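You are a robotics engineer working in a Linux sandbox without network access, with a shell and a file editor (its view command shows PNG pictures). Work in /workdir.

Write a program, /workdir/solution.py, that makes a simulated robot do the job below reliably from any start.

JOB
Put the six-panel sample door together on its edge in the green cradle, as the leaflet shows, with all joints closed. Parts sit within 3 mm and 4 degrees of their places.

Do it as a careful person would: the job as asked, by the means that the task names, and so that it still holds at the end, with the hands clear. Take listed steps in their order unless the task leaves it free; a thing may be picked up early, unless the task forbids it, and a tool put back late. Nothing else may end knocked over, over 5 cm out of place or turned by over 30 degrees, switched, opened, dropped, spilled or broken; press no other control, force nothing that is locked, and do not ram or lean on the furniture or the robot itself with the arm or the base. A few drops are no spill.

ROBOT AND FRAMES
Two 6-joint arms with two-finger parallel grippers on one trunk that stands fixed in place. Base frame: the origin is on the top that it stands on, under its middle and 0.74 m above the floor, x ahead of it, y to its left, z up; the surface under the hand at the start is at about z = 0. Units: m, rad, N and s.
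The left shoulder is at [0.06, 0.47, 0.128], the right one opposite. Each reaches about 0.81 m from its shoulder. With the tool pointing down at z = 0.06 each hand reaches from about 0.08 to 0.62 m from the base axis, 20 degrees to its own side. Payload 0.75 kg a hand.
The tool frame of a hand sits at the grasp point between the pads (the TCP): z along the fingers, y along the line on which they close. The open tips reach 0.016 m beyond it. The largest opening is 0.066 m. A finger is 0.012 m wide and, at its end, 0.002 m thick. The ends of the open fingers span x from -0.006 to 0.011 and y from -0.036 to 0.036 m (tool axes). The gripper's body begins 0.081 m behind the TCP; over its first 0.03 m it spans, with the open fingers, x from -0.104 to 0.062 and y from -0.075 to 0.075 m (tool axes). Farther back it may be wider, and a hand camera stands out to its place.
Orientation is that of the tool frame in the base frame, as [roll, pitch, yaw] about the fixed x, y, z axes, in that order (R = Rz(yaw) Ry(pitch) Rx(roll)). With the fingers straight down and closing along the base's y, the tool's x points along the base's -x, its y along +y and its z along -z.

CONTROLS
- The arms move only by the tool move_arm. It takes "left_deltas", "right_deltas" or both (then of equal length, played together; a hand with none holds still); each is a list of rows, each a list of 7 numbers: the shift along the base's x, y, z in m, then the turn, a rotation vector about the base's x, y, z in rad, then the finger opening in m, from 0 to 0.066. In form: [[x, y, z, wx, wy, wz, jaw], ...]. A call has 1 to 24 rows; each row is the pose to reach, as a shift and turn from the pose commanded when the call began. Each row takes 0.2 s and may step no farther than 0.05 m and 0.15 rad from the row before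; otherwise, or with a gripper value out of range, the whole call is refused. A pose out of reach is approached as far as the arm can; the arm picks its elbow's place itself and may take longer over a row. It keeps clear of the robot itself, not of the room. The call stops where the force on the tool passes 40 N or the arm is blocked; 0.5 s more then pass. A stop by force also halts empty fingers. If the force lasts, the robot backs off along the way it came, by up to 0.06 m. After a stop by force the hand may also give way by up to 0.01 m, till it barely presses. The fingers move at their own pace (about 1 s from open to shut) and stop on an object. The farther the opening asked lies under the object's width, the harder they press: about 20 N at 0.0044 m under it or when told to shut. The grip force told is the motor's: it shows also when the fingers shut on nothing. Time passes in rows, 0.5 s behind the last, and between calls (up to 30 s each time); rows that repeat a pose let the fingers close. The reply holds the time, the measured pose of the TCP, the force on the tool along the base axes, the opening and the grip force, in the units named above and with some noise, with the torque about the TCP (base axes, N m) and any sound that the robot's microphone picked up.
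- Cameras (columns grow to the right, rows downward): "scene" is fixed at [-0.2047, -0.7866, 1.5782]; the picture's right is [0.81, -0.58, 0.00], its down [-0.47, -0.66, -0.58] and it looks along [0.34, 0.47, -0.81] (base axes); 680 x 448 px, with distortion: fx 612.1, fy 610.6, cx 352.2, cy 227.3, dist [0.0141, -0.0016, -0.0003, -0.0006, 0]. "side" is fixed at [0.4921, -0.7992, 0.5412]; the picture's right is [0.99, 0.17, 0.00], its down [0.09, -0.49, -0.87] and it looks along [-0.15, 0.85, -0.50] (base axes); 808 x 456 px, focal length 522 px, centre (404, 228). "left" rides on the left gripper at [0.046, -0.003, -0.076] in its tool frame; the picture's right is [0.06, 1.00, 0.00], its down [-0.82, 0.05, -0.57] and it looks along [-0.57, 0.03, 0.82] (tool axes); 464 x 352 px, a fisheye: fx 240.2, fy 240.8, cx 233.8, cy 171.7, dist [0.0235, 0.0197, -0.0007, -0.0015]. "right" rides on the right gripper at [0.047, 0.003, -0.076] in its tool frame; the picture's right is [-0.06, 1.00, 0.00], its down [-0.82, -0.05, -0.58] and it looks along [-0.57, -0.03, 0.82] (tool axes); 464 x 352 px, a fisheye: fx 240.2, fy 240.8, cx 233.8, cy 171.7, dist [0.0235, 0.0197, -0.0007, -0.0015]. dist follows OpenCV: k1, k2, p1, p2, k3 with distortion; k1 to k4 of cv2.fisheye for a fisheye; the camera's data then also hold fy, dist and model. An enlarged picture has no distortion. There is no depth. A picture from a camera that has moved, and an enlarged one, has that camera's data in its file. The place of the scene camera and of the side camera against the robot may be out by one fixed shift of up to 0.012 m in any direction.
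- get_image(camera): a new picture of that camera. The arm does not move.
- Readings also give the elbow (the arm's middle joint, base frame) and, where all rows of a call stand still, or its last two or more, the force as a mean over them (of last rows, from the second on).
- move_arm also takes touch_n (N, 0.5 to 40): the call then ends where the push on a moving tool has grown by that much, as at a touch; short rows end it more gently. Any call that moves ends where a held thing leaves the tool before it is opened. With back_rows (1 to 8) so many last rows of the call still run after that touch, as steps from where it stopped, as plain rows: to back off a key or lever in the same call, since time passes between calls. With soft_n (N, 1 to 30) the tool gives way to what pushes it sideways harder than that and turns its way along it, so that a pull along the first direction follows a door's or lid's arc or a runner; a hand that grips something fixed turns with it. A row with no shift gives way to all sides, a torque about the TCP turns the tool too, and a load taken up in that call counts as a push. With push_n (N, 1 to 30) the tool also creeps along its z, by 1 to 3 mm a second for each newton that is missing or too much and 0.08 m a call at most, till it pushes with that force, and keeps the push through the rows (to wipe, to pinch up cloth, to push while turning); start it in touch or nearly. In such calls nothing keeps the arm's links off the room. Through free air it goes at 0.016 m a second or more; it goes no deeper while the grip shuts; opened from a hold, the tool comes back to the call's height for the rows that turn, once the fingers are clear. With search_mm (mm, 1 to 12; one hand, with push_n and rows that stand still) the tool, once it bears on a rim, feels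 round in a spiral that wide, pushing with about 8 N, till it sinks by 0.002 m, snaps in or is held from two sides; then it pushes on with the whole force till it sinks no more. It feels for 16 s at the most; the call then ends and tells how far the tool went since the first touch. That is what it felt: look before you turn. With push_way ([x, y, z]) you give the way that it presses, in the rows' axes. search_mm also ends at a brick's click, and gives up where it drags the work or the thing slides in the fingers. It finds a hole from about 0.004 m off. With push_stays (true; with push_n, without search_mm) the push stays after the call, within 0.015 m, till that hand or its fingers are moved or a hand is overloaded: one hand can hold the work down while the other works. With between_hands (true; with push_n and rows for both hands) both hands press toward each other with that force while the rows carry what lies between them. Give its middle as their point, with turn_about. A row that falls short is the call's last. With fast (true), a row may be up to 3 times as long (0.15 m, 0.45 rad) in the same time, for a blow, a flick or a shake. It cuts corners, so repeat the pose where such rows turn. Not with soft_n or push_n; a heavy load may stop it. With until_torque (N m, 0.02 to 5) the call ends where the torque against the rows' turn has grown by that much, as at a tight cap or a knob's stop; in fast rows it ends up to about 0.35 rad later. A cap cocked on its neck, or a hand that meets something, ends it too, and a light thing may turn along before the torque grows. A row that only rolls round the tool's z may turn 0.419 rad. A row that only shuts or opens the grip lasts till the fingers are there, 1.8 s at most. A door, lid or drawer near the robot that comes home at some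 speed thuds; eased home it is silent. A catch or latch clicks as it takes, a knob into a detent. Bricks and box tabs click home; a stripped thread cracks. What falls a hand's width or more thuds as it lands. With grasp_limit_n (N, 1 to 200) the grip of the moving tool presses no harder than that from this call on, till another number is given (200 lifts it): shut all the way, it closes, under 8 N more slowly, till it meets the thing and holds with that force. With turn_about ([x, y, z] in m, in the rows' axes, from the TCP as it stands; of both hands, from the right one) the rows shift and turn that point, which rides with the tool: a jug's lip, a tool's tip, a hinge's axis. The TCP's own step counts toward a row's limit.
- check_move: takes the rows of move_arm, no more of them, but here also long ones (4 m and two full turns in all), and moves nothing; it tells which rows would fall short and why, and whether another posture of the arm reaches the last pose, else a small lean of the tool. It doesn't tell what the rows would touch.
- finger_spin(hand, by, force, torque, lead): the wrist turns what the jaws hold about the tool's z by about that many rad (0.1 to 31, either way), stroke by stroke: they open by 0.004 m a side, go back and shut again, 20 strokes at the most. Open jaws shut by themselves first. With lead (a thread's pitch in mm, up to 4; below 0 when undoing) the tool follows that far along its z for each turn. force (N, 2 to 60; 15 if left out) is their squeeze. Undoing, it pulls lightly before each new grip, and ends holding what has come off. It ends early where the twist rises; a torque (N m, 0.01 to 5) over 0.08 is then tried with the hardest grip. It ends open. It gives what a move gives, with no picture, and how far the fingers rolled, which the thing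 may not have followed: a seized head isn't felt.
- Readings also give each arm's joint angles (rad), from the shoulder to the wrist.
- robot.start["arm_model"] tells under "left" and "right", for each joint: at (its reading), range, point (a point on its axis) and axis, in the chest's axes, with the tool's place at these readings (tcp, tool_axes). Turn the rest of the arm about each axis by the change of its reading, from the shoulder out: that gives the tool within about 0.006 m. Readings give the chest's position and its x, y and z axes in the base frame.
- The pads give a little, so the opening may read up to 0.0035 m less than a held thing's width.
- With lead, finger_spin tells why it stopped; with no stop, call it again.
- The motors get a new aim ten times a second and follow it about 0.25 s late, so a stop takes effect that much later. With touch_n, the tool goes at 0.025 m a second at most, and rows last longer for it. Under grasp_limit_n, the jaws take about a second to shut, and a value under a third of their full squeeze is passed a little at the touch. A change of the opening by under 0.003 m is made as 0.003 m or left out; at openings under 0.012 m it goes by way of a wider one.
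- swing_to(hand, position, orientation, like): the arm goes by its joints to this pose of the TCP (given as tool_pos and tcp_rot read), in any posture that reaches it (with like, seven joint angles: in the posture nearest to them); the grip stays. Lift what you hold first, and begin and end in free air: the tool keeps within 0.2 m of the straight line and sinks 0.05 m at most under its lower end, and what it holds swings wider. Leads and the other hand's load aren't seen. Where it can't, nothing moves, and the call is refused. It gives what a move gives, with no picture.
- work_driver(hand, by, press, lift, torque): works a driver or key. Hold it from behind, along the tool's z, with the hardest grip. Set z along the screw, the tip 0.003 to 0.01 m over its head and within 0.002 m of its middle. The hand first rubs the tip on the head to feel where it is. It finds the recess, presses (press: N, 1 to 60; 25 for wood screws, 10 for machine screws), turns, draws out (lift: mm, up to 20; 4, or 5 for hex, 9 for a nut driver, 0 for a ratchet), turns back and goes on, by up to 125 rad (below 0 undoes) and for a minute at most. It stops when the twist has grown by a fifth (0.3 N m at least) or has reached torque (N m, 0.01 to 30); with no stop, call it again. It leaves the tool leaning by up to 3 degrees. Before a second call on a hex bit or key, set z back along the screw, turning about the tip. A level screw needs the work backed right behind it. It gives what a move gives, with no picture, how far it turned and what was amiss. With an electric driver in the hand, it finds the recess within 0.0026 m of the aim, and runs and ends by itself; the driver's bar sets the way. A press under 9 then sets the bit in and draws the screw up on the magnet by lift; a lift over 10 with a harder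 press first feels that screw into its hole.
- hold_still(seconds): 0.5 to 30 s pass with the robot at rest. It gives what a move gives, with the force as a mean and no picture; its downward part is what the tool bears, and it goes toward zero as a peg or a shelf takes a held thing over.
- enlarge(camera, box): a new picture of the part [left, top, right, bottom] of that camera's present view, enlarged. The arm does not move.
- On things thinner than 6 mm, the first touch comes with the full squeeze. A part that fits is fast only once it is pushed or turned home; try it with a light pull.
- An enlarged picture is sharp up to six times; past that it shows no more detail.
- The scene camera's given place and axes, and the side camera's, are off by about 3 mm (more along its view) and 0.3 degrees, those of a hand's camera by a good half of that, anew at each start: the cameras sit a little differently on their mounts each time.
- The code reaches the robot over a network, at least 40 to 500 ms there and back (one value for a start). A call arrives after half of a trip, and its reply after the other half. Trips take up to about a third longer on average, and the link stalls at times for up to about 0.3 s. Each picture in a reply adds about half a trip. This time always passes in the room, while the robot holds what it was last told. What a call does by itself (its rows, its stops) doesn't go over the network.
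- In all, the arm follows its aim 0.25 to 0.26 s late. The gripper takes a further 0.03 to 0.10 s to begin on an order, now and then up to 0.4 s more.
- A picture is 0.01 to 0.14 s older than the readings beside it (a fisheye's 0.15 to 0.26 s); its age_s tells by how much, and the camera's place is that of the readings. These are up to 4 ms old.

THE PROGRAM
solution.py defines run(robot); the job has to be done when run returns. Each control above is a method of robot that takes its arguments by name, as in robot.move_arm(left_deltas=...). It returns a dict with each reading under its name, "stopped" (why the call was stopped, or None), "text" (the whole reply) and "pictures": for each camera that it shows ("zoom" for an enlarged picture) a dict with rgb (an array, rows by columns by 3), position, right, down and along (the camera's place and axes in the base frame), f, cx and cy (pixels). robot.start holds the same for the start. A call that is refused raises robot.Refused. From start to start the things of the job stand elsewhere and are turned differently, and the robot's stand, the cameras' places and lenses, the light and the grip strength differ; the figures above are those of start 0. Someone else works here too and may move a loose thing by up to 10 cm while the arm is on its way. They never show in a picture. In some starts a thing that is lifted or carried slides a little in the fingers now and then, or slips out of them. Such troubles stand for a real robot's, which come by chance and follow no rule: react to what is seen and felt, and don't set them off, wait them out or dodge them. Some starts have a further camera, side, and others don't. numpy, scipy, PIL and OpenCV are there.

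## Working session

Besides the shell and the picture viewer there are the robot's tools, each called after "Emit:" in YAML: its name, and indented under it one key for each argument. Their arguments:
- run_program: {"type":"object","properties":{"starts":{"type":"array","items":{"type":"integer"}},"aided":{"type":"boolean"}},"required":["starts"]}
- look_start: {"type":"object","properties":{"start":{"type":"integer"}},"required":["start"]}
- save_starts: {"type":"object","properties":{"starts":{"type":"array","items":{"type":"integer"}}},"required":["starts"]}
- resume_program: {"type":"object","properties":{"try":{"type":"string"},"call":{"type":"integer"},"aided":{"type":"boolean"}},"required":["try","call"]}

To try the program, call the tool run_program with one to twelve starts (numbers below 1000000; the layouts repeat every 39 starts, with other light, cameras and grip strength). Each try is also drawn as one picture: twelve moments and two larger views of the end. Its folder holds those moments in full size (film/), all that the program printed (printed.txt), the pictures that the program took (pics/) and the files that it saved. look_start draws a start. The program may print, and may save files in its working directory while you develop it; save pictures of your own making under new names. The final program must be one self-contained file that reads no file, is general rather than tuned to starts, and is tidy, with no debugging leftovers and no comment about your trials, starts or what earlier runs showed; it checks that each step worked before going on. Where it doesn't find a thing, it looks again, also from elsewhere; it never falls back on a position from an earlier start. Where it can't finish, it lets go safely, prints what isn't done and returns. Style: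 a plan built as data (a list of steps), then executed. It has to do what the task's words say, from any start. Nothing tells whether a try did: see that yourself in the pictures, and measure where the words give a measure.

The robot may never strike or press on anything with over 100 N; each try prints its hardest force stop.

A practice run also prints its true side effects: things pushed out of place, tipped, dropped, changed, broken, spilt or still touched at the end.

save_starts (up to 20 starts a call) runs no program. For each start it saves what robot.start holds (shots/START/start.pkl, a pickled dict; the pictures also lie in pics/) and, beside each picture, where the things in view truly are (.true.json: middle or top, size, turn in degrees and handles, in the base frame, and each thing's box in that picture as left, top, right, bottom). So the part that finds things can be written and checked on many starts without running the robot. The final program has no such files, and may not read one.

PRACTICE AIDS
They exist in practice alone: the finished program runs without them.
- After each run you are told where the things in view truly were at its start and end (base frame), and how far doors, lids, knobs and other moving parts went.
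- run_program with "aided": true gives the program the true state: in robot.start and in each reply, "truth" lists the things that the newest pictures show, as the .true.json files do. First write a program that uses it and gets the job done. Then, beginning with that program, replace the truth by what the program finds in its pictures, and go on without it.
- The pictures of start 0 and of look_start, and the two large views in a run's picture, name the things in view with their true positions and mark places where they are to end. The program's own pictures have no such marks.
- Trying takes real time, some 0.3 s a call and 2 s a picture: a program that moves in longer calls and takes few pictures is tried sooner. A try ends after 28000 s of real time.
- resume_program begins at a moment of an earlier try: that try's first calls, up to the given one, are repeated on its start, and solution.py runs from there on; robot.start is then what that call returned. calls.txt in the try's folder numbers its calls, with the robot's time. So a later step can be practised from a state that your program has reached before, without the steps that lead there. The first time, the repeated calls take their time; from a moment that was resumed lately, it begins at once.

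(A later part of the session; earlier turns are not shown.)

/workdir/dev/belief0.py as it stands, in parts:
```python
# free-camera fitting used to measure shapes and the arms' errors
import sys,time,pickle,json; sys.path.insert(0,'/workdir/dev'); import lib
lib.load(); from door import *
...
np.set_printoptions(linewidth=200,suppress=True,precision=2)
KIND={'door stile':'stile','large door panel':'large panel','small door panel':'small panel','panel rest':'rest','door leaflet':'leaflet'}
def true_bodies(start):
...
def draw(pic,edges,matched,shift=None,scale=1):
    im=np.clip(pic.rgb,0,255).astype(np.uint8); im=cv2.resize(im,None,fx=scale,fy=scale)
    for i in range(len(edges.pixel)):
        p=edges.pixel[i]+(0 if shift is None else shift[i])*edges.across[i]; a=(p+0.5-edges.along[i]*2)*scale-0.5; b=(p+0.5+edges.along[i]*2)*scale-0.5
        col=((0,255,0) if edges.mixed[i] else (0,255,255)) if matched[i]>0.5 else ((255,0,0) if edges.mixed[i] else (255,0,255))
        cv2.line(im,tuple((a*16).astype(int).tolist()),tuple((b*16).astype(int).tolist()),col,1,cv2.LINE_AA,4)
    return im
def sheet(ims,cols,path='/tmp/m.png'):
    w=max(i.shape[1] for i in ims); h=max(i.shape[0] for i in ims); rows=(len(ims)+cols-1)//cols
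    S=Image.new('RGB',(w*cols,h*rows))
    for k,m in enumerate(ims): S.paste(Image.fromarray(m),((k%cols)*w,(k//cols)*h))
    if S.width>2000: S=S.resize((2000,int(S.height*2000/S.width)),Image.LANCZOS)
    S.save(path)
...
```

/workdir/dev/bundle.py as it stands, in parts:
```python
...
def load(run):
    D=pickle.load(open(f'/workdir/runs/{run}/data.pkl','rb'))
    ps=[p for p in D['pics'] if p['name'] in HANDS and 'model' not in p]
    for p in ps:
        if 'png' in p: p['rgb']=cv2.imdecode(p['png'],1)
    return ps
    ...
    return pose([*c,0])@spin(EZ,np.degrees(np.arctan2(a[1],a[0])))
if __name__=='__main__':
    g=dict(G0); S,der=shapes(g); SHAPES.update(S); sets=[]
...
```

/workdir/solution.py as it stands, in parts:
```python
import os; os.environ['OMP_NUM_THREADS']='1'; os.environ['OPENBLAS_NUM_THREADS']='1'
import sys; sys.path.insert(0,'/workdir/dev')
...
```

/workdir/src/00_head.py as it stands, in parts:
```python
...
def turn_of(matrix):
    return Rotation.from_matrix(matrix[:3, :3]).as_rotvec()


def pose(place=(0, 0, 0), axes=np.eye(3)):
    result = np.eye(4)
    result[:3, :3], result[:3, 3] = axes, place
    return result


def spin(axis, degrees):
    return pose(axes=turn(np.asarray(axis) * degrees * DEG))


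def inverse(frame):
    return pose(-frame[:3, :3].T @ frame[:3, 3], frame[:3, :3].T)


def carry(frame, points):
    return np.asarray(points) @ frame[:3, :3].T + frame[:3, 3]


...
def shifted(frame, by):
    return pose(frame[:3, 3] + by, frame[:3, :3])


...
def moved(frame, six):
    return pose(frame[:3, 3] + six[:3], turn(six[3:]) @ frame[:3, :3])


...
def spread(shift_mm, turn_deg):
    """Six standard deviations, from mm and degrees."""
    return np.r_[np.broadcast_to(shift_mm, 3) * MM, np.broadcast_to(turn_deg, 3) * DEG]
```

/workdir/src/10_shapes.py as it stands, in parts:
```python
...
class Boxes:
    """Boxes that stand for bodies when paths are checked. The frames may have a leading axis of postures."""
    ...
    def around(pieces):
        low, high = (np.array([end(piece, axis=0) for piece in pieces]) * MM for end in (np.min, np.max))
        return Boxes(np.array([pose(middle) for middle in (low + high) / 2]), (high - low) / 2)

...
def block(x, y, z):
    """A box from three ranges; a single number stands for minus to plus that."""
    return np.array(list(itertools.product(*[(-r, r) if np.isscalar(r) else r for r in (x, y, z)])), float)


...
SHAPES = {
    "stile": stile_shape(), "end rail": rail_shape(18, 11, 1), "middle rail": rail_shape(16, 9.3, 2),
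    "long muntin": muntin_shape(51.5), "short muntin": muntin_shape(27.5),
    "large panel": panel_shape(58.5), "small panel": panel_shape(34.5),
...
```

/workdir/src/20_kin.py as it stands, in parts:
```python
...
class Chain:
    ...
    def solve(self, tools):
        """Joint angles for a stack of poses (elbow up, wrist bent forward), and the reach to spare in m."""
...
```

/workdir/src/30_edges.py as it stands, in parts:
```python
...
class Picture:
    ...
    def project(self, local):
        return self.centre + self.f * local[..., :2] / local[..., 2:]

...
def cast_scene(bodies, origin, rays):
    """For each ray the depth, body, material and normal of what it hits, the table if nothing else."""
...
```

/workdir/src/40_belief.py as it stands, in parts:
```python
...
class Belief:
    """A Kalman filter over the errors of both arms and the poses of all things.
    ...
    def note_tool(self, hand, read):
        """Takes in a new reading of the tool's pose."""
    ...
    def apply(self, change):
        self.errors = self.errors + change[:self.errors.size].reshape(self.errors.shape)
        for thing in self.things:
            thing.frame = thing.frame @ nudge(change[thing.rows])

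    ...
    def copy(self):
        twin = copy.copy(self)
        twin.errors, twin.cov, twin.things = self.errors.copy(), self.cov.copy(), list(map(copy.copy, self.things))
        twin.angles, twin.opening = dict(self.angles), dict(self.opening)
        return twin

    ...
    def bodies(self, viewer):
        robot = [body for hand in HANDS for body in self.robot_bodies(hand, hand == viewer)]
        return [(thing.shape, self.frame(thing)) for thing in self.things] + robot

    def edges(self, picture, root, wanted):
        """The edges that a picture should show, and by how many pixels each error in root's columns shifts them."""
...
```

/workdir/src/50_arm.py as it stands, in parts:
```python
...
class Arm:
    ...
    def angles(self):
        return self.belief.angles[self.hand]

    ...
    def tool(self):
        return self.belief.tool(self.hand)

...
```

View /tmp/m.png

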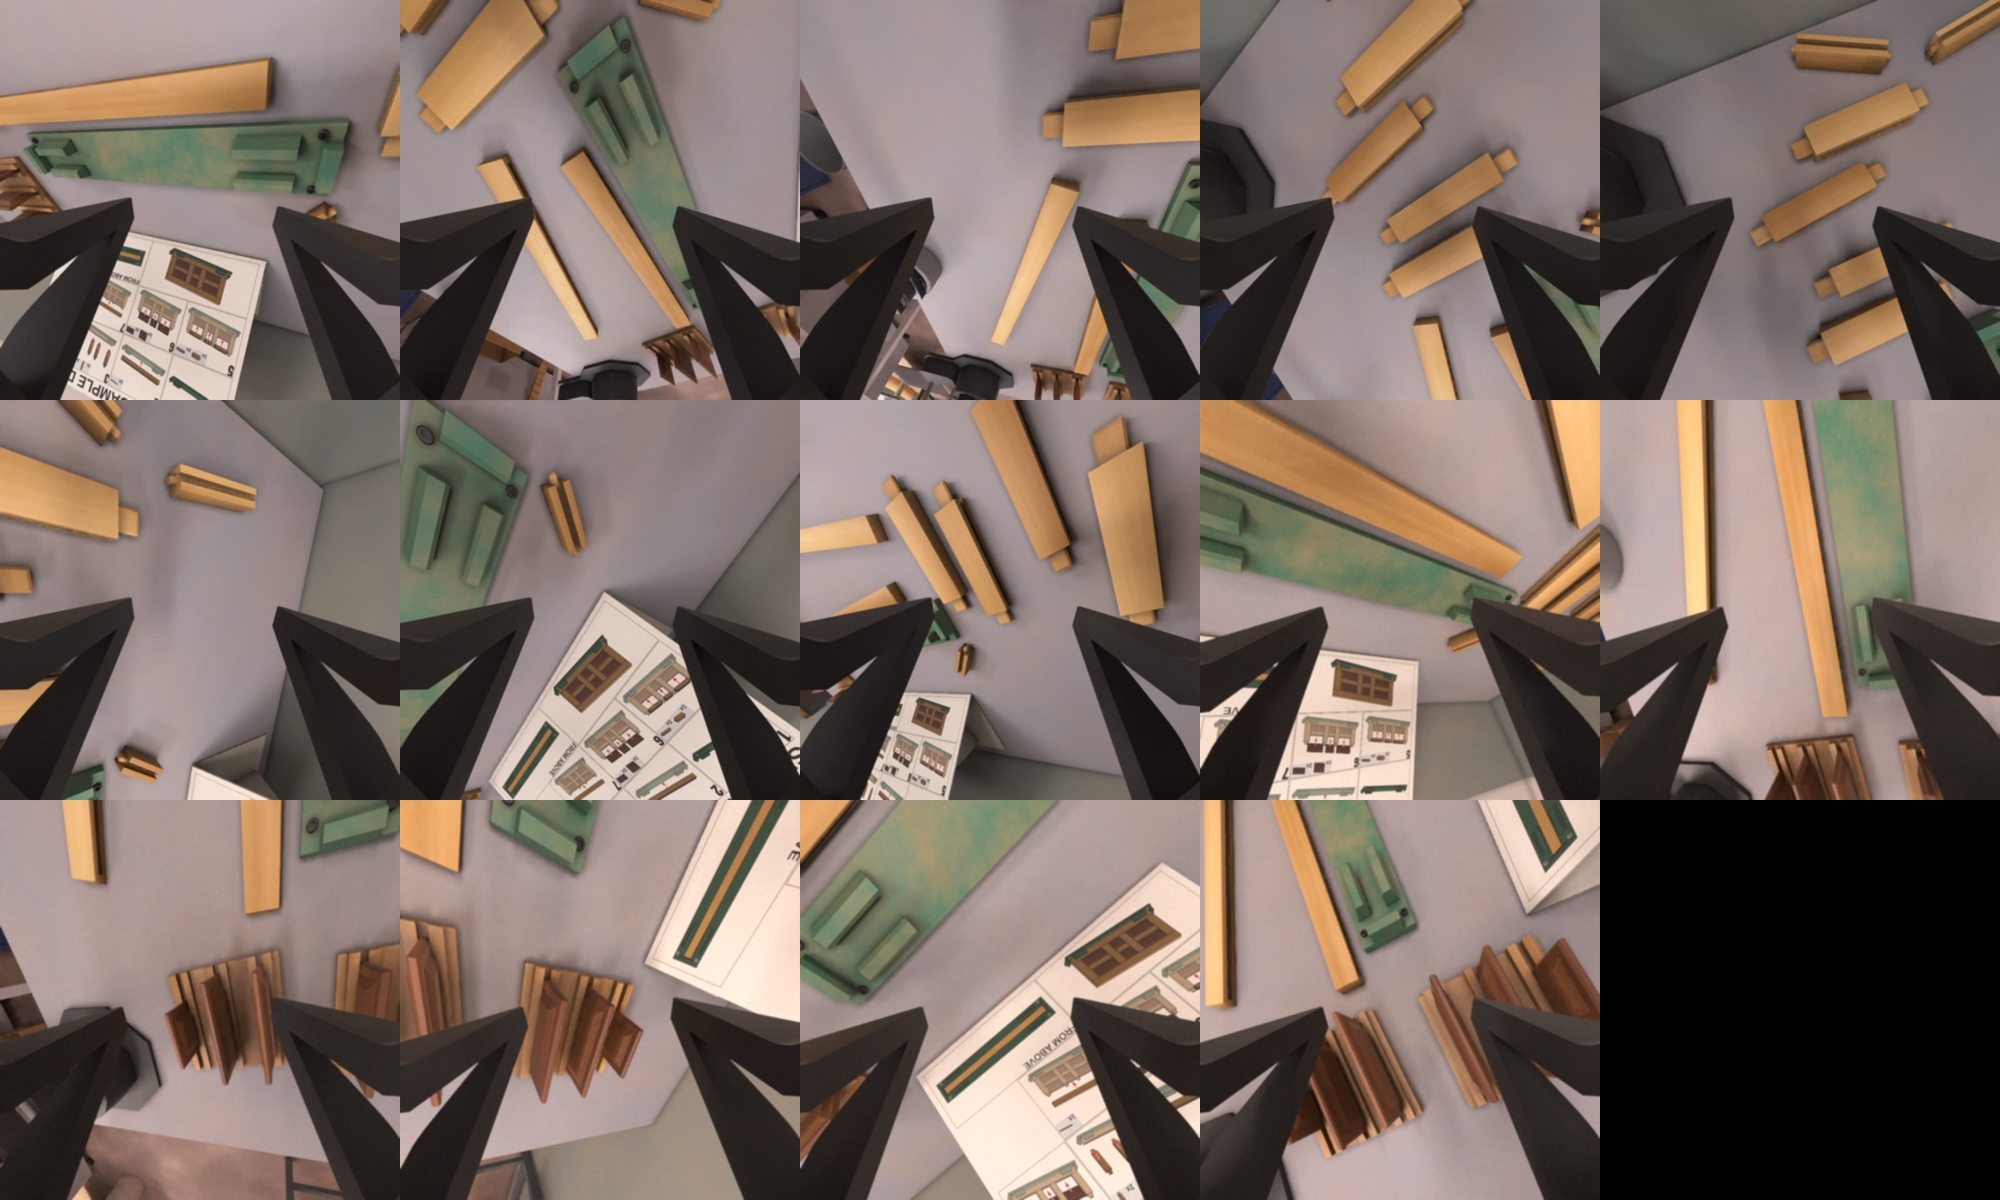

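```bash
cd /workdir && cat > src/70_search.py <<'EOF'


# ---------------------------------------------------------------- finding things on the table

CELL = 3 * MM
MAP_X, MAP_Y = np.arange(-0.03, 0.86, CELL), np.arange(-0.70, 0.70, CELL)
HALF_TURNS = [np.eye(4), spin(EZ, 180), spin(EX, 180), spin(EY, 180)]
ALIKE = {"stile": HALF_TURNS[:2], "end rail": HALF_TURNS[::2]}      # turns that change nothing; all four if not listed
FLAT, UPRIGHT = [spin(EX, -90)], [np.eye(4)]
RESTING = {"stile": FLAT + UPRIGHT + [spin(EX, 180)], "rail": FLAT + [spin(EY, 90), spin(EY, -90)],
           "muntin": UPRIGHT + FLAT, "panel": FLAT}


def family(kind):
    return kind.split()[-1]


def alike(kind):
    return ALIKE.get(kind, HALF_TURNS)


class View:
    """A picture kept with the readings that go with it, and what its colours suggest."""

    def __init__(self, belief, picture):
        self.picture, self.angles, self.opening = picture, dict(belief.angles), dict(belief.opening)
        logs = np.log(cv2.resize(picture.rgb, None, fx=0.5, fy=0.5, interpolation=cv2.INTER_AREA))
        self.lit = (logs.max(2) > np.log(62)).astype(np.float32)
        grey = (self.lit > 0) & (np.abs(logs[..., 0] - logs[..., 2]) < 0.35) & (logs[..., 1] < logs[..., ::2].mean(2))
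        red, green, blue = np.moveaxis(logs - np.median(logs[grey] if grey.any() else logs[0], axis=0), 2, 0)
        self.signs = {"wood": ramp(red - blue, 0.3, 0.5) * ramp(red - green, 0.06, 0.14),
                      "green": ramp(green - (red + blue) / 2, 0.13, 0.22),
                      "paper": ramp(red + 2 * (red - blue), 0.1, 0.4) * ramp(blue, -0.05, 0.05),
                      "wall": np.clip(green - (red + blue) / 2, 0, 0.1)}

    def recall(self, belief):
        """Sets a belief's arms to where they were when the picture was taken."""
        for hand in HANDS:
            belief.note_tool(hand, belief.chain[hand].tool(self.angles[hand]))
        belief.opening = dict(self.opening)
        return belief


def ramp(value, low, high):
    return np.clip((value - low) / (high - low), 0, 1)


class Search:
    """Finds what some views show and the belief does not hold yet."""

    def __init__(self, belief, views):
        self.belief, self.views = belief, views

    def review(self):
        """Takes all views in again."""
        now = View.__new__(View)
        now.angles, now.opening = dict(self.belief.angles), dict(self.belief.opening)
        for view in self.views:
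            view.recall(self.belief).see(view.picture)
        now.recall(self.belief)

    def chart(self, sign, height):
        """A map of how much the views show a sign at some height where no known body hides the spot."""
        cells = np.stack([*np.meshgrid(MAP_X, MAP_Y, indexing="ij"), np.full((len(MAP_X), len(MAP_Y)), height)], 2)
        total, weight = np.zeros((2, *cells.shape[:2]))
        for view in self.views:
            then, picture = view.recall(self.belief.copy()), view.picture
            camera = then.camera(picture.hand)
            pixels = np.stack(np.meshgrid(*[np.arange(2, size, 5) for size in picture.size]), 2)
            rays = picture.rays(pixels.reshape(-1, 2)) @ camera[:3, :3].T
            bare = cast_scene(then.bodies(picture.hand), camera[:3, 3], rays)[1].reshape(pixels.shape[:2]) < 0
            bare = cv2.resize(cv2.erode(bare.astype(np.float32), np.ones((3, 3))), view.lit.shape[::-1]) * view.lit
            local = carry(inverse(camera), cells)
            local[..., 2] = np.maximum(local[..., 2], 1e-4)
            where = np.clip(picture.project(local) / 2 - 0.25, -9, 999).astype(np.float32)
            worth = cv2.remap(bare, where, None, cv2.INTER_LINEAR)
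            worth *= (camera[2, 3] * 0.3 / ((cells - camera[:3, 3]) ** 2).sum(2)) ** 2
            total += worth * cv2.remap(view.signs[sign], where, None, cv2.INTER_LINEAR)
            weight += worth
        return (total / (weight + 0.01)).astype(np.float32), weight

    @staticmethod
    def match(chart, inside, around, yaws):
        """The best place for boxes inside which a map is high and around which it is low: (score, pose)."""
        reach = int(np.linalg.norm(np.abs(around.frames[:, :2, 3]) + around.half.max(1)[:, None], axis=1).max() / CELL) + 2
        best = (-1.0, np.eye(4))
        for yaw in yaws:
            masks = np.zeros((2, 2 * reach + 1, 2 * reach + 1), np.uint8)
            for mask, boxes in zip(masks, (inside, around)):
                for frame, half in zip(boxes.frames, boxes.half):
                    corners = carry(spin(EZ, yaw) @ frame, block(*half))[:, 1::-1] / CELL + reach
                    cv2.fillConvexPoly(mask, cv2.convexHull(np.round(corners * 16).astype(np.int32)), 1, shift=4)
            masks[1][masks[0] > 0] = 0
            scores = cv2.filter2D(chart, -1, masks[0] / masks[0].sum() - masks[1] / masks[1].sum(),
                                  borderType=cv2.BORDER_CONSTANT)
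            i, j = np.unravel_index(scores.argmax(), scores.shape)
            if scores[i, j] > best[0]:
                best = (scores[i, j], pose([MAP_X[i], MAP_Y[j], 0]) @ spin(EZ, yaw))
        return best

    def footprint(self, chart, kind, resting=np.eye(4), step=5):
        """The best match of a kind of thing that rests on the table this way up: (score, pose)."""
        shape = SHAPES[kind]
        resting = shifted(resting, -carry(resting, shape.corners)[:, 2].min() * EZ)
        boxes = shape.boxes.at(resting)
        score, frame = self.match(chart, Boxes(boxes.frames, np.maximum(boxes.half - 2 * MM, MM)),
                                  Boxes(boxes.frames, boxes.half + 10 * MM), np.arange(0, 180, step))
        return score, frame @ resting

    @staticmethod
    def wipe(chart, kind, frame):
        corners = carry(frame, SHAPES[kind].corners + np.sign(SHAPES[kind].corners) * 5 * MM)
        cells = np.round((corners[:, 1::-1] - [MAP_Y[0], MAP_X[0]]) / CELL).astype(np.int32)
        cv2.fillConvexPoly(chart, cv2.convexHull(cells), 0)

    def best_views(self, point, count):
        def size(view):
            camera = view.recall(self.belief.copy()).camera(view.picture.hand)
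            local = carry(inverse(camera), point)
            share = view.picture.project(local) / view.picture.size
            inside = local[2] > 0 and 0.03 < share.min() and share.max() < 0.97
            return inside * (1 if share[1] < 0.5 else 0.6) / np.linalg.norm(local)
        return sorted(self.views, key=size, reverse=True)[:count]

    def choose(self, guesses, count=4):
        """Adds the guess that the views bear out best. A guess lists things as (kind, pose, doubt)."""
        views, best = self.best_views(guesses[0][0][1][:3, 3], count), None
        for guess in guesses:
            trial, evidence = self.belief.copy(), 0.0
            things = [trial.add(*entry) for entry in guess]
            wanted = [trial.things.index(thing) for thing in things]
            for view in views:
                fit = view.recall(trial).fit(view.picture, wanted)
                if fit and max(fit.support.values(), default=0) > 0.4:
                    trial.apply(fit.change)
                    trial.cov = fit.cov
            for view in views:
                fit = view.recall(trial).fit(view.picture, wanted)
                evidence += fit.score - np.where(fit.edges.mixed, 0.25, 0.14).sum() if fit else 0
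            if best is None or evidence > best[0]:
                best = (evidence, [(thing.kind, thing.frame, entry[2]) for thing, entry in zip(things, guess)])
        return [self.belief.add(*entry) for entry in best[1]] if best[0] > 0 else []

    def cradle(self):
        score, frame = self.footprint(self.chart("green", 0.012)[0], "cradle", step=3)
        if score > 0.2:
            if frame[1, 0] > 0:     # its x points to the right
                frame = frame @ spin(EZ, 180)
            self.belief.add("cradle", frame, spread((15, 15, 0.1), (0.03, 0.03, 4)))

    def leaflet(self):
        chart = self.chart("paper", 0.002)[0]
        score, frame = self.match(chart, Boxes.around([block(208, (0, 10), 1)]),
                                  Boxes.around([block(225, (-14, 10), 1)]), np.arange(-150, -29, 2))
        if score > 0.2:
            self.belief.add("leaflet", frame @ pose([0, 0.097, 0]), spread((6, 10, 1), (1, 0.3, 1.5)))

    def walls(self):
        chart, weight = self.chart("wall", 0.0)
        for axis, marks, low in ((0, MAP_X, 0.72), (1, MAP_Y, 0.56)):
            profile = (chart * weight).sum(1 - axis) / (weight.sum(1 - axis) + 1e-6)
            rise = np.convolve(profile, [1] * 4 + [0] + [-1] * 4, "same") / 4 * (marks > low)
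            if rise.max() > 0.01:
                self.belief.corner[axis] = marks[rise.argmax()] - 3 * MM

    def rest(self, chart):
        """Finds a panel rest, then what stands in each of its slots."""
        score, frame = self.footprint(chart, "rest")
        if score < 0.45:
            return
        self.wipe(chart, "rest", frame)

        def filled(frame, kinds):
            return [(kind, frame @ pose([0, slot * MM, 0.042]), spread((4, 4, 0.5), (2, 2, 3)))
                    for kind, slot in zip(kinds, SLOTS)]
        guesses = [filled(frame @ spin(EZ, yaw), np.roll(["small panel", "large panel", "large panel"], small))
                   + [("rest", frame @ spin(EZ, yaw), spread((4, 4, 0.1), (0.1, 0.1, 3)))]
                   for yaw in (0, 90) for small in range(3)]
        self.choose(guesses)

    def part(self, chart, kinds, any_way_up):
        """Finds one part of these kinds, which are much the same in size."""
        restings = RESTING[family(kinds[0])][:None if any_way_up else 1]
        found = [self.footprint(chart, kinds[0], resting, 2 if kinds[0] == "stile" else 6) for resting in restings]
        score, best = max(found, key=lambda match: match[0])
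        if score < 0.3:
            return []
        doubt = spread((4, 4, 5), (8, 8, 6)) if any_way_up else spread((3, 3, 0.1), (0.1, 0.1, 4))
        guesses = [[(kind, moved(frame, [0, 0, 0, 0, 0, yaw]), doubt)]
                   for score_here, frame in found if score_here > 0.6 * score
                   for kind in kinds for yaw in (0, np.pi)[:1 + (kind in ALIKE)]]
        things = self.choose(guesses)
        self.wipe(chart, kinds[0], best)
        return things

    def lacking(self, kinds):
        return [kind for kind in kinds if sum(thing.kind == kind for thing in self.belief.things) < STOCK[kind]]

    def everything(self, any_way_up=False):
        """Looks for all that is lacking, the large things first."""
        for kind, find in (("cradle", self.cradle), ("leaflet", self.leaflet)):
            if self.lacking([kind]):
                find()
                self.review()
        chart = self.chart("wood", 0.011)[0]
        for _ in range(STOCK["rest"]):
            if self.lacking(["rest"]):
                self.rest(chart)
        for kinds in (["stile"], ["large panel"], ["end rail", "middle rail"], ["small panel"],
                      ["long muntin"], ["short muntin"]):
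            for _ in range(5):
                if self.lacking(kinds):
                    self.part(chart, self.lacking(kinds), any_way_up)
        self.review()
        return self.lacking(STOCK)


STOCK = {"cradle": 1, "leaflet": 1, "rest": 2, "stile": 2, "end rail": 2, "middle rail": 2,
         "long muntin": 2, "short muntin": 1, "large panel": 4, "small panel": 2}
EOF
cat > dev/t_search.py <<'EOF'
import os; os.environ['OMP_NUM_THREADS']='1'; os.environ['OPENBLAS_NUM_THREADS']='1'
import sys,pickle,glob; sys.path.insert(0,'/workdir/dev')
from belief0 import *
cv2.setNumThreads(1)
def compare(B,s):
    TB=true_bodies(s); pairs=[]
    for k,T in TB:
        c=[t for t in B.things if t.kind==k]
        if not c: pairs.append((k,T,None)); continue
        pairs.append((k,T,min(c,key=lambda t:np.linalg.norm(t.frame[:3,3]-T[:3,3]))))
    ok=[(T[:2,3],t.frame[:2,3]) for k,T,t in pairs if t and np.linalg.norm(t.frame[:3,3]-T[:3,3])<.03]
    a=np.array([p[0]@[1,1j] for p in ok]); b=np.array([p[1]@[1,1j] for p in ok]); r=((a-a.mean())*np.conj(b-b.mean())).sum(); r/=abs(r)
    sh=a.mean()-r*b.mean(); G=pose([sh.real,sh.imag,0])@spin(EZ,np.degrees(np.angle(r))); worst=np.zeros(6); bad=[]
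    for k,T,t in pairs:
        if t is None: bad.append(k+' missing'); continue
        e=min((gap(G@t.frame@S,T) for S in alike(k)),key=lambda e:np.linalg.norm(e[3:]))/spread(1,1)
        if np.abs(e[:3]).max()>3 or np.abs(e[3:]).max()>4: bad.append((k,e.round(1).tolist()))
        else: worst=np.maximum(worst,np.abs(e))
    return f'gauge {(a-b).mean()*1e3:.1f} {np.degrees(np.angle(r)):.2f} worst {worst.round(1)} BAD {bad}'
def overlay(B,views):
    ims=[]
    for v in views:
        f=v.recall(B.copy()).fit(v.picture,range(len(B.things)))
        ims.append(draw(v.picture,f.edges,f.matched) if f else v.picture.rgb.astype(np.uint8))
    return ims
if __name__=='__main__':
  for s in eval(sys.argv[1]):
    st,pics=pickle.load(open(glob.glob(f'/workdir/runs/*_start{s}/survey.pkl')[-1],'rb')); B=Belief(st); views=[]; t0=time.time()
    for p,a,o in pics:
        p.rgb=p.rgb.astype(np.float32); B.angles=dict(a); B.angles[p.hand]=B.chain[p.hand].solve(p.frame@inverse(B.mount[p.hand]))[0]; B.opening=o; views.append(View(B,p))
    S=Search(B,views); lack=S.everything(); S.walls()
    L=[t for t in B.things if t.kind=='leaflet']; C=[t for t in B.things if t.kind=='cradle']
    print(s,round(time.time()-t0),lack,B.corner[:2]*1e3,'leaf',L and (L[0].frame[:2,3]*1e3,(turn_of(L[0].frame)[2]/DEG).round(1)),compare(B,s),flush=True)
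    pickle.dump(B,open(f'/workdir/dev/beliefs/{s}.pkl','wb'))
    if len(sys.argv)>2:
        if sys.argv[2]=='o': sheet(overlay(B,views),5)
        else:
            B.things=[t for t in B.things if t.kind in('cradle',)]
            sheet([np.repeat((np.clip(S.chart(k,h)[0]*g,0,1)*255).astype(np.uint8)[::-1,::-1,None],3,2) for k,h,g in(('wood',.011,1),('paper',.002,1),('wall',0,10),('green',.012,1))],2)
EOF
mkdir -p dev/beliefs; python3 dev/t_search.py "[27]" m
```

```text
27 10 [] [795. 572.] leaf (array([657.76, -96.89]), np.float64(-94.0)) gauge -4.3+4.2j 0.76 worst [2.3 2.2 1.1 2.4 1.3 0.4] BAD [('end rail', [-0.1, -0.6, 0.0, 0.0, 0.1, 179.6]), ('end rail', [-0.1, -1.3, 0.0, 0.0, 0.0, -179.9]), ('large panel', [3.3, 6.2, 0.4, -5.2, -0.2, 1.7]), ('small panel', [0.6, 2.1, -0.9, 4.3, -2.6, -0.3])]
```

View /tmp/m.png

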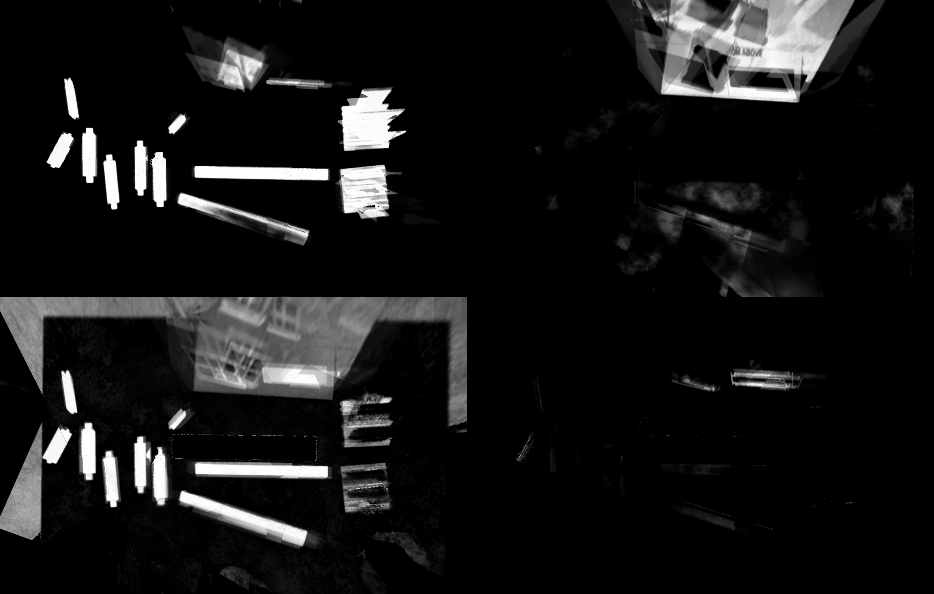

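```bash
cd /workdir; ls; ls src dev; wc -l src/*.py; cat src/00_head.py src/10_shapes.py
```

```text
dev
pics
runs
shots
solution.py
src
start0
dev:
__pycache__
b0.pkl
b1.pkl
base.py
belief0.py
beliefs
bundle.py
bundle2.py
cradle_fit.py
fake.py
kinfit.py
lib.py
mont.py
ortho.py
pm.py
sag.py
src_old
stats.py
sysid.py
t_search.py
truth0.json

src:
00_head.py
10_shapes.py
20_kin.py
30_edges.py
40_belief.py
50_arm.py
60_space.py
70_search.py
   96 src/00_head.py
  203 src/10_shapes.py
   77 src/20_kin.py
  187 src/30_edges.py
  237 src/40_belief.py
  124 src/50_arm.py
   99 src/60_space.py
  219 src/70_search.py
 1242 total
"""Puts the six-panel sample door together on its edge in the green cradle.

The arms are soft and their readings are off by degrees, so everything is done by sight.
One Kalman filter (Belief) holds the errors of the arms and cameras and the pose of every
thing. Each picture updates it by fitting the things' edges. The leaflet's steps are data
(PLAN); for each of them a planner picks grips and hand-overs, and the result is checked.
"""
import copy
import itertools
from dataclasses import dataclass

import cv2
import numpy as np
from scipy.sparse.csgraph import dijkstra
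from scipy.spatial import ConvexHull
from scipy.spatial.transform import Rotation

MM = 1e-3
DEG = np.pi / 180
HANDS = ("left", "right")
EX, EY, EZ = np.eye(3)


class Trouble(Exception):
    """A step did not work out; the message says what was seen or felt."""


# ---------------------------------------------------------------- rigid motions

def unit(v):
    return v / (np.linalg.norm(v, axis=-1, keepdims=True) + 1e-12)


def skew(v):
    return np.array([[0, -v[2], v[1]], [v[2], 0, -v[0]], [-v[1], v[0], 0]])


def turn(vector):
    """The rotation matrix of a rotation vector."""
    angle = np.linalg.norm(vector)
    k = skew(np.asarray(vector) / (angle + 1e-15))
    return np.eye(3) + np.sin(angle) * k + (1 - np.cos(angle)) * k @ k


def turn_of(matrix):
    return Rotation.from_matrix(matrix[:3, :3]).as_rotvec()


def pose(place=(0, 0, 0), axes=np.eye(3)):
    result = np.eye(4)
    result[:3, :3], result[:3, 3] = axes, place
    return result


def spin(axis, degrees):
    return pose(axes=turn(np.asarray(axis) * degrees * DEG))


def inverse(frame):
    return pose(-frame[:3, :3].T @ frame[:3, 3], frame[:3, :3].T)


def carry(frame, points):
    return np.asarray(points) @ frame[:3, :3].T + frame[:3, 3]


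def nudge(six):
    """The pose of a small shift and turn."""
    return pose(six[:3], turn(six[3:]))


def shifted(frame, by):
    return pose(frame[:3, 3] + by, frame[:3, :3])


def gap(goal, now):
    """The shift and the turn (base axes) that take one pose to another."""
    return np.r_[goal[:3, 3] - now[:3, 3], turn_of(goal[:3, :3] @ now[:3, :3].T)]


def moved(frame, six):
    return pose(frame[:3, 3] + six[:3], turn(six[3:]) @ frame[:3, :3])


def adjoint(frame):
    """Maps a twist (shift, turn) in a frame's own axes to one about the base origin."""
    axes = frame[:3, :3]
    result = np.zeros((6, 6))
    result[:3, :3] = result[3:, 3:] = axes
    result[:3, 3:] = skew(frame[:3, 3]) @ axes
    return result


def spread(shift_mm, turn_deg):
    """Six standard deviations, from mm and degrees."""
    return np.r_[np.broadcast_to(shift_mm, 3) * MM, np.broadcast_to(turn_deg, 3) * DEG]


# ---------------------------------------------------------------- shapes
# A part's own axes are those it has in the door: x along the stiles, y through, z up.

TABLE, OAK, WALNUT, GREEN, STEEL, PAPER, ROBOT = range(7)


class Boxes:
    """Boxes that stand for bodies when paths are checked. The frames may have a leading axis of postures."""

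    def __init__(self, frames, half):
        self.frames, self.half = frames, half

    @staticmethod
    def around(pieces):
        low, high = (np.array([end(piece, axis=0) for piece in pieces]) * MM for end in (np.min, np.max))
        return Boxes(np.array([pose(middle) for middle in (low + high) / 2]), (high - low) / 2)

    @staticmethod
    def join(groups):
        return Boxes(np.concatenate([group.frames for group in groups], axis=-3),
                     np.vstack([group.half for group in groups]))

    def at(self, frames):
        return Boxes(frames[..., None, :, :] @ self.frames, self.half)

    def clearance(self, others, most=0.04):
        """For each posture, a lower bound of the distance from the other boxes (separating axes)."""
        frames = self.frames.reshape(-1, len(self.half), 4, 4)
        axes_b = others.frames[:, :3, :3]
        middles = np.tensordot(frames[..., :3, 3], axes_b, (2, 1)) - (others.frames[:, None, :3, 3] @ axes_b)[:, 0]
        outside = np.maximum(np.abs(middles) - others.half, 0)
        k, a, b = np.nonzero((outside ** 2).sum(-1) < (most + np.linalg.norm(self.half, axis=1)[:, None]) ** 2)
        own = frames[k, a, :3, :3].transpose(0, 2, 1) @ axes_b[b]
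        crossed = unit(np.cross(own[:, :, None], np.eye(3)).reshape(-1, 9, 3) + 1e-6)
        axes = np.concatenate([np.broadcast_to(np.eye(3), own.shape), own, crossed], axis=1)
        apart = (np.abs(axes @ middles[k, a, b, :, None]) - np.abs(axes) @ others.half[b, :, None]
                 - np.abs(axes @ own.transpose(0, 2, 1)) @ self.half[a, :, None]).max((1, 2), initial=-1)
        result = np.full(len(frames), most)
        np.minimum.at(result, k, apart)
        return result


class Shape:
    """A union of convex pieces, each given by its corners in mm."""

    def __init__(self, pieces, material, boxes=None):
        self.boxes = boxes or Boxes.around(pieces)
        self.pieces = [np.asarray(piece, float) * MM for piece in pieces]
        materials = np.broadcast_to(material, len(pieces))
        planes, edges, sides = [], [], []
        for corners in self.pieces:
            faces = ConvexHull(corners).equations
            faces = faces[np.unique(np.round(faces, 5) + 0.0, axis=0, return_index=True)[1]]
            on_face = np.abs(corners @ faces[:, :3].T + faces[:, 3]) < 1e-6
            for a, b in itertools.combinations(range(len(corners)), 2):
                shared = np.flatnonzero(on_face[a] & on_face[b])
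                if len(shared) > 1:
                    edges.append(corners[[a, b]])
                    sides.append(faces[shared[:2]])
            planes.append(faces)
        counts = [len(faces) for faces in planes]
        self.first = np.cumsum([0] + counts[:-1])
        self.piece_of = np.repeat(np.arange(len(counts)), counts)
        self.material = materials[self.piece_of]
        self.planes, self.edges, self.sides = np.vstack(planes), np.array(edges), np.array(sides)
        every = np.vstack(self.pieces)
        self.low, self.high = every.min(0), every.max(0)
        self.corners = np.array(list(itertools.product(*zip(self.low, self.high))))

    def cast(self, origin, rays):
        """How far each ray goes before it hits the shape, and the plane that it hits."""
        depth, plane = np.full(len(rays), np.inf), np.zeros(len(rays), int)
        a, b = (self.low - origin) / (rays + 1e-12), (self.high - origin) / (rays + 1e-12)
        near = np.flatnonzero(np.maximum(np.minimum(a, b).max(1), 0) < np.maximum(a, b).min(1))
        if len(near):
            slope = self.planes[:, :3] @ rays[near].T + 1e-12
            t = -(self.planes[:, :3] @ origin + self.planes[:, 3])[:, None] / slope
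            entries = np.where(slope < 0, t, -np.inf)
            enter = np.maximum.reduceat(entries, self.first)
            leave = np.minimum.reduceat(np.where(slope > 0, t, np.inf), self.first)
            enter[(enter > leave) | (enter < 0)] = np.inf
            piece = enter.argmin(0)
            depth[near] = enter.min(0)
            plane[near] = np.where(self.piece_of[:, None] == piece, entries, -np.inf).argmax(0)
        return depth, plane


def block(x, y, z):
    """A box from three ranges; a single number stands for minus to plus that."""
    return np.array(list(itertools.product(*[(-r, r) if np.isscalar(r) else r for r in (x, y, z)])), float)


def chamfered(x, y, z, bevel):
    outer = block(x, y, z)
    inward = np.sign(outer.mean(0) - outer) * bevel
    return np.vstack([outer + inward * (1 - axis) for axis in np.eye(3)])


def mirrored(pieces, *axes):
    for axis in axes:
        pieces = pieces + [piece * (1 - 2 * axis) for piece in pieces]
    return pieces


HALF_THICK, HALF_GROOVE, GROOVE_DEPTH, HALF_TENON = 10, 3.4, 7.5, 3.0
SHOULDER, RAIL_END = 63, 83
END_RAIL_X, MIDDLE_RAIL_X, BAY_X = 182, 44, 112
CRADLE_FLOOR = 12


def cheeks(x, z):
    """The two boards on either side of a groove."""
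    return mirrored([block(x, (HALF_GROOVE, HALF_THICK), z)], EY)


def stile_shape():
    floor, deep = 16 - GROOVE_DEPTH, -6
    marks = [MIDDLE_RAIL_X - 10, MIDDLE_RAIL_X + 10, END_RAIL_X - 11.5, END_RAIL_X + 11.5, 200]
    half = [block(span, HALF_GROOVE, (-16, top))
            for span, top in zip(zip(marks, marks[1:]), (deep, floor, deep, 16))]
    return Shape(cheeks(200, 16) + [block(marks[0], HALF_GROOVE, (-16, floor))] + mirrored(half, EX), OAK,
                 Boxes.around([block(200, HALF_THICK, 16)]))


def rail_shape(half_width, half_tenon, grooves):
    """A rail with one groove has it on its +x side."""
    core = half_width - GROOVE_DEPTH
    body = block((-core if grooves == 2 else -half_width, core), HALF_GROOVE, SHOULDER)
    tenon = chamfered(half_tenon, HALF_TENON, (SHOULDER - 2, RAIL_END), 1.8)
    return Shape(cheeks(half_width, SHOULDER) + [body] + mirrored([tenon], EZ), OAK,
                 Boxes.around([block(half_width, HALF_THICK, SHOULDER), block(half_tenon, HALF_TENON, RAIL_END)]))


def muntin_shape(half_length):
    stub = chamfered((half_length - 2, half_length + 6.5), HALF_TENON, 5.3, 1.8)
    body = block(half_length, HALF_GROOVE, 12 - GROOVE_DEPTH)
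    return Shape(cheeks(half_length, 12) + [body] + mirrored([stub], EX), OAK,
                 Boxes.around([block(half_length, HALF_THICK, 12), block(half_length + 6.5, HALF_TENON, 5.3)]))


def panel_shape(half_length):
    field = np.vstack([block(half_length - 9, 2.9, 23), block(half_length - 18, 7, 14)])
    return Shape([chamfered(half_length, 2.9, 32, 1.4), field], WALNUT)


def cradle_shape():
    floor = CRADLE_FLOOR
    cheek = [(x, y, z) for x in (120, 180) for y, z in ((10.4, floor), (10.4, 27), (12.8, 33), (22, 33), (28.2, floor))]
    stop = [(x, y, z) for y in (-20, 20) for x, z in ((200.4, floor), (200.4, 24), (203.7, 30), (215, 30), (215, floor))]
    screw = [(197.7 + 4.5 * np.cos(a), 27 + 4.5 * np.sin(a), z) for a in np.arange(8) * np.pi / 4 for z in (floor, 15)]
    green = [block(215, 35, (0, floor))] + mirrored([np.array(cheek)], EX, EY) + mirrored([np.array(stop)], EX)
    return Shape(green + mirrored([np.array(screw)], EX, EY), [GREEN] * len(green) + [STEEL] * 4, Boxes.around(green))


SLOTS = (-48, 0, 48)


def rest_shape():
    ribs = [block(68, (slot + side * 3.4, slot + side * 12.3), (10, 19)) for slot in SLOTS for side in (-1, 1)]
    return Shape([block(68, 68, (0, 10))] + ribs, OAK, Boxes.around([block(68, 68, (0, 19))]))


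def leaflet_shape():
    tent = [(x, y, z) for x in (-210, 210) for y, z in ((-97, 0), (97, 0), (97, 265), (88, 265))]
    sheet = Boxes.around([block(210, (0, 60), (0, 325))]).at(pose([0, -0.097, 0]) @ spin(EX, -35))
    return Shape([tent], PAPER, Boxes.join([sheet, Boxes.around([block(210, (20, 97), (0, 165))])]))


SHAPES = {
    "stile": stile_shape(), "end rail": rail_shape(18, 11, 1), "middle rail": rail_shape(16, 9.3, 2),
    "long muntin": muntin_shape(51.5), "short muntin": muntin_shape(27.5),
    "large panel": panel_shape(58.5), "small panel": panel_shape(34.5),
    "cradle": cradle_shape(), "rest": rest_shape(), "leaflet": leaflet_shape(),
}

# The hand in tool axes. A finger's inner face is at y = 0; it is a V of two legs on a root.
FINGER = Shape([
    np.vstack([block((-6, 11), (-1, 4), (17,)), block((-9, 14), (-1, 10), (2,))]),
    np.vstack([block((-9, 2), (-1, 10), (2,)), block((-30, -18), (-1, 26), (-56,))]),
    np.vstack([block((2, 14), (-1, 10), (2,)), block((23, 36), (-1, 26), (-56,))]),
    block((-30, 36), (-1, 27), (-83, -50))], ROBOT,
    Boxes.around([block((-6, 11), (0, 4), (10, 16)), block((-8, 13), (0, 8), (0, 10)),
                  block((-13, 18), (0, 12), (-14, 0)), block((-18, 23), (0, 16), (-28, -14)),
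                  block((-23, 29), (0, 20), (-42, -28)), block((-29, 35), (0, 25), (-83, -42))]))
PALM = Shape([block((-22, 28), 75, (-111, -81)), block((-28, 28), 35, (-215, -111)),
              block((-104, -24), 26, (-150, -95))], ROBOT)
LENS = Shape([block((36, 62), 15, (-96, -71))], ROBOT)
# The arm's links from the shoulder, with the arm stretched upward.
UPPER_ARM = Shape([block((-25, 25), 25, (110, 270)), block((-25, 95), 50, (265, 335))], ROBOT)
FOREARM = Shape([block((35, 85), 50, (290, 360)), block((28, 92), 32, (360, 610))], ROBOT)
FOOT = Boxes.around([block(110, 110, (-128, -116)), block((-190, 75), 75, (-116, -50)), block(45, 55, (-50, 25))])
STAND = Boxes.around([block(2000, 2000, (-200, 0)), block((-200, 45), 50, (0, 700))])      # table and camera post
WALLS = Boxes.around([block((0, 200), 2000, (0, 1000)), block(2000, (0, 200), (0, 1000))])  # about their corner


def finger_frames(opening):
    return pose([0, opening / 2, 0]), pose([0, -opening / 2, 0], np.diag([1.0, -1.0, 1.0]))


def hand_boxes(opening):
    return Boxes.join([PALM.boxes, LENS.boxes] + [FINGER.boxes.at(frame) for frame in finger_frames(opening)])
```

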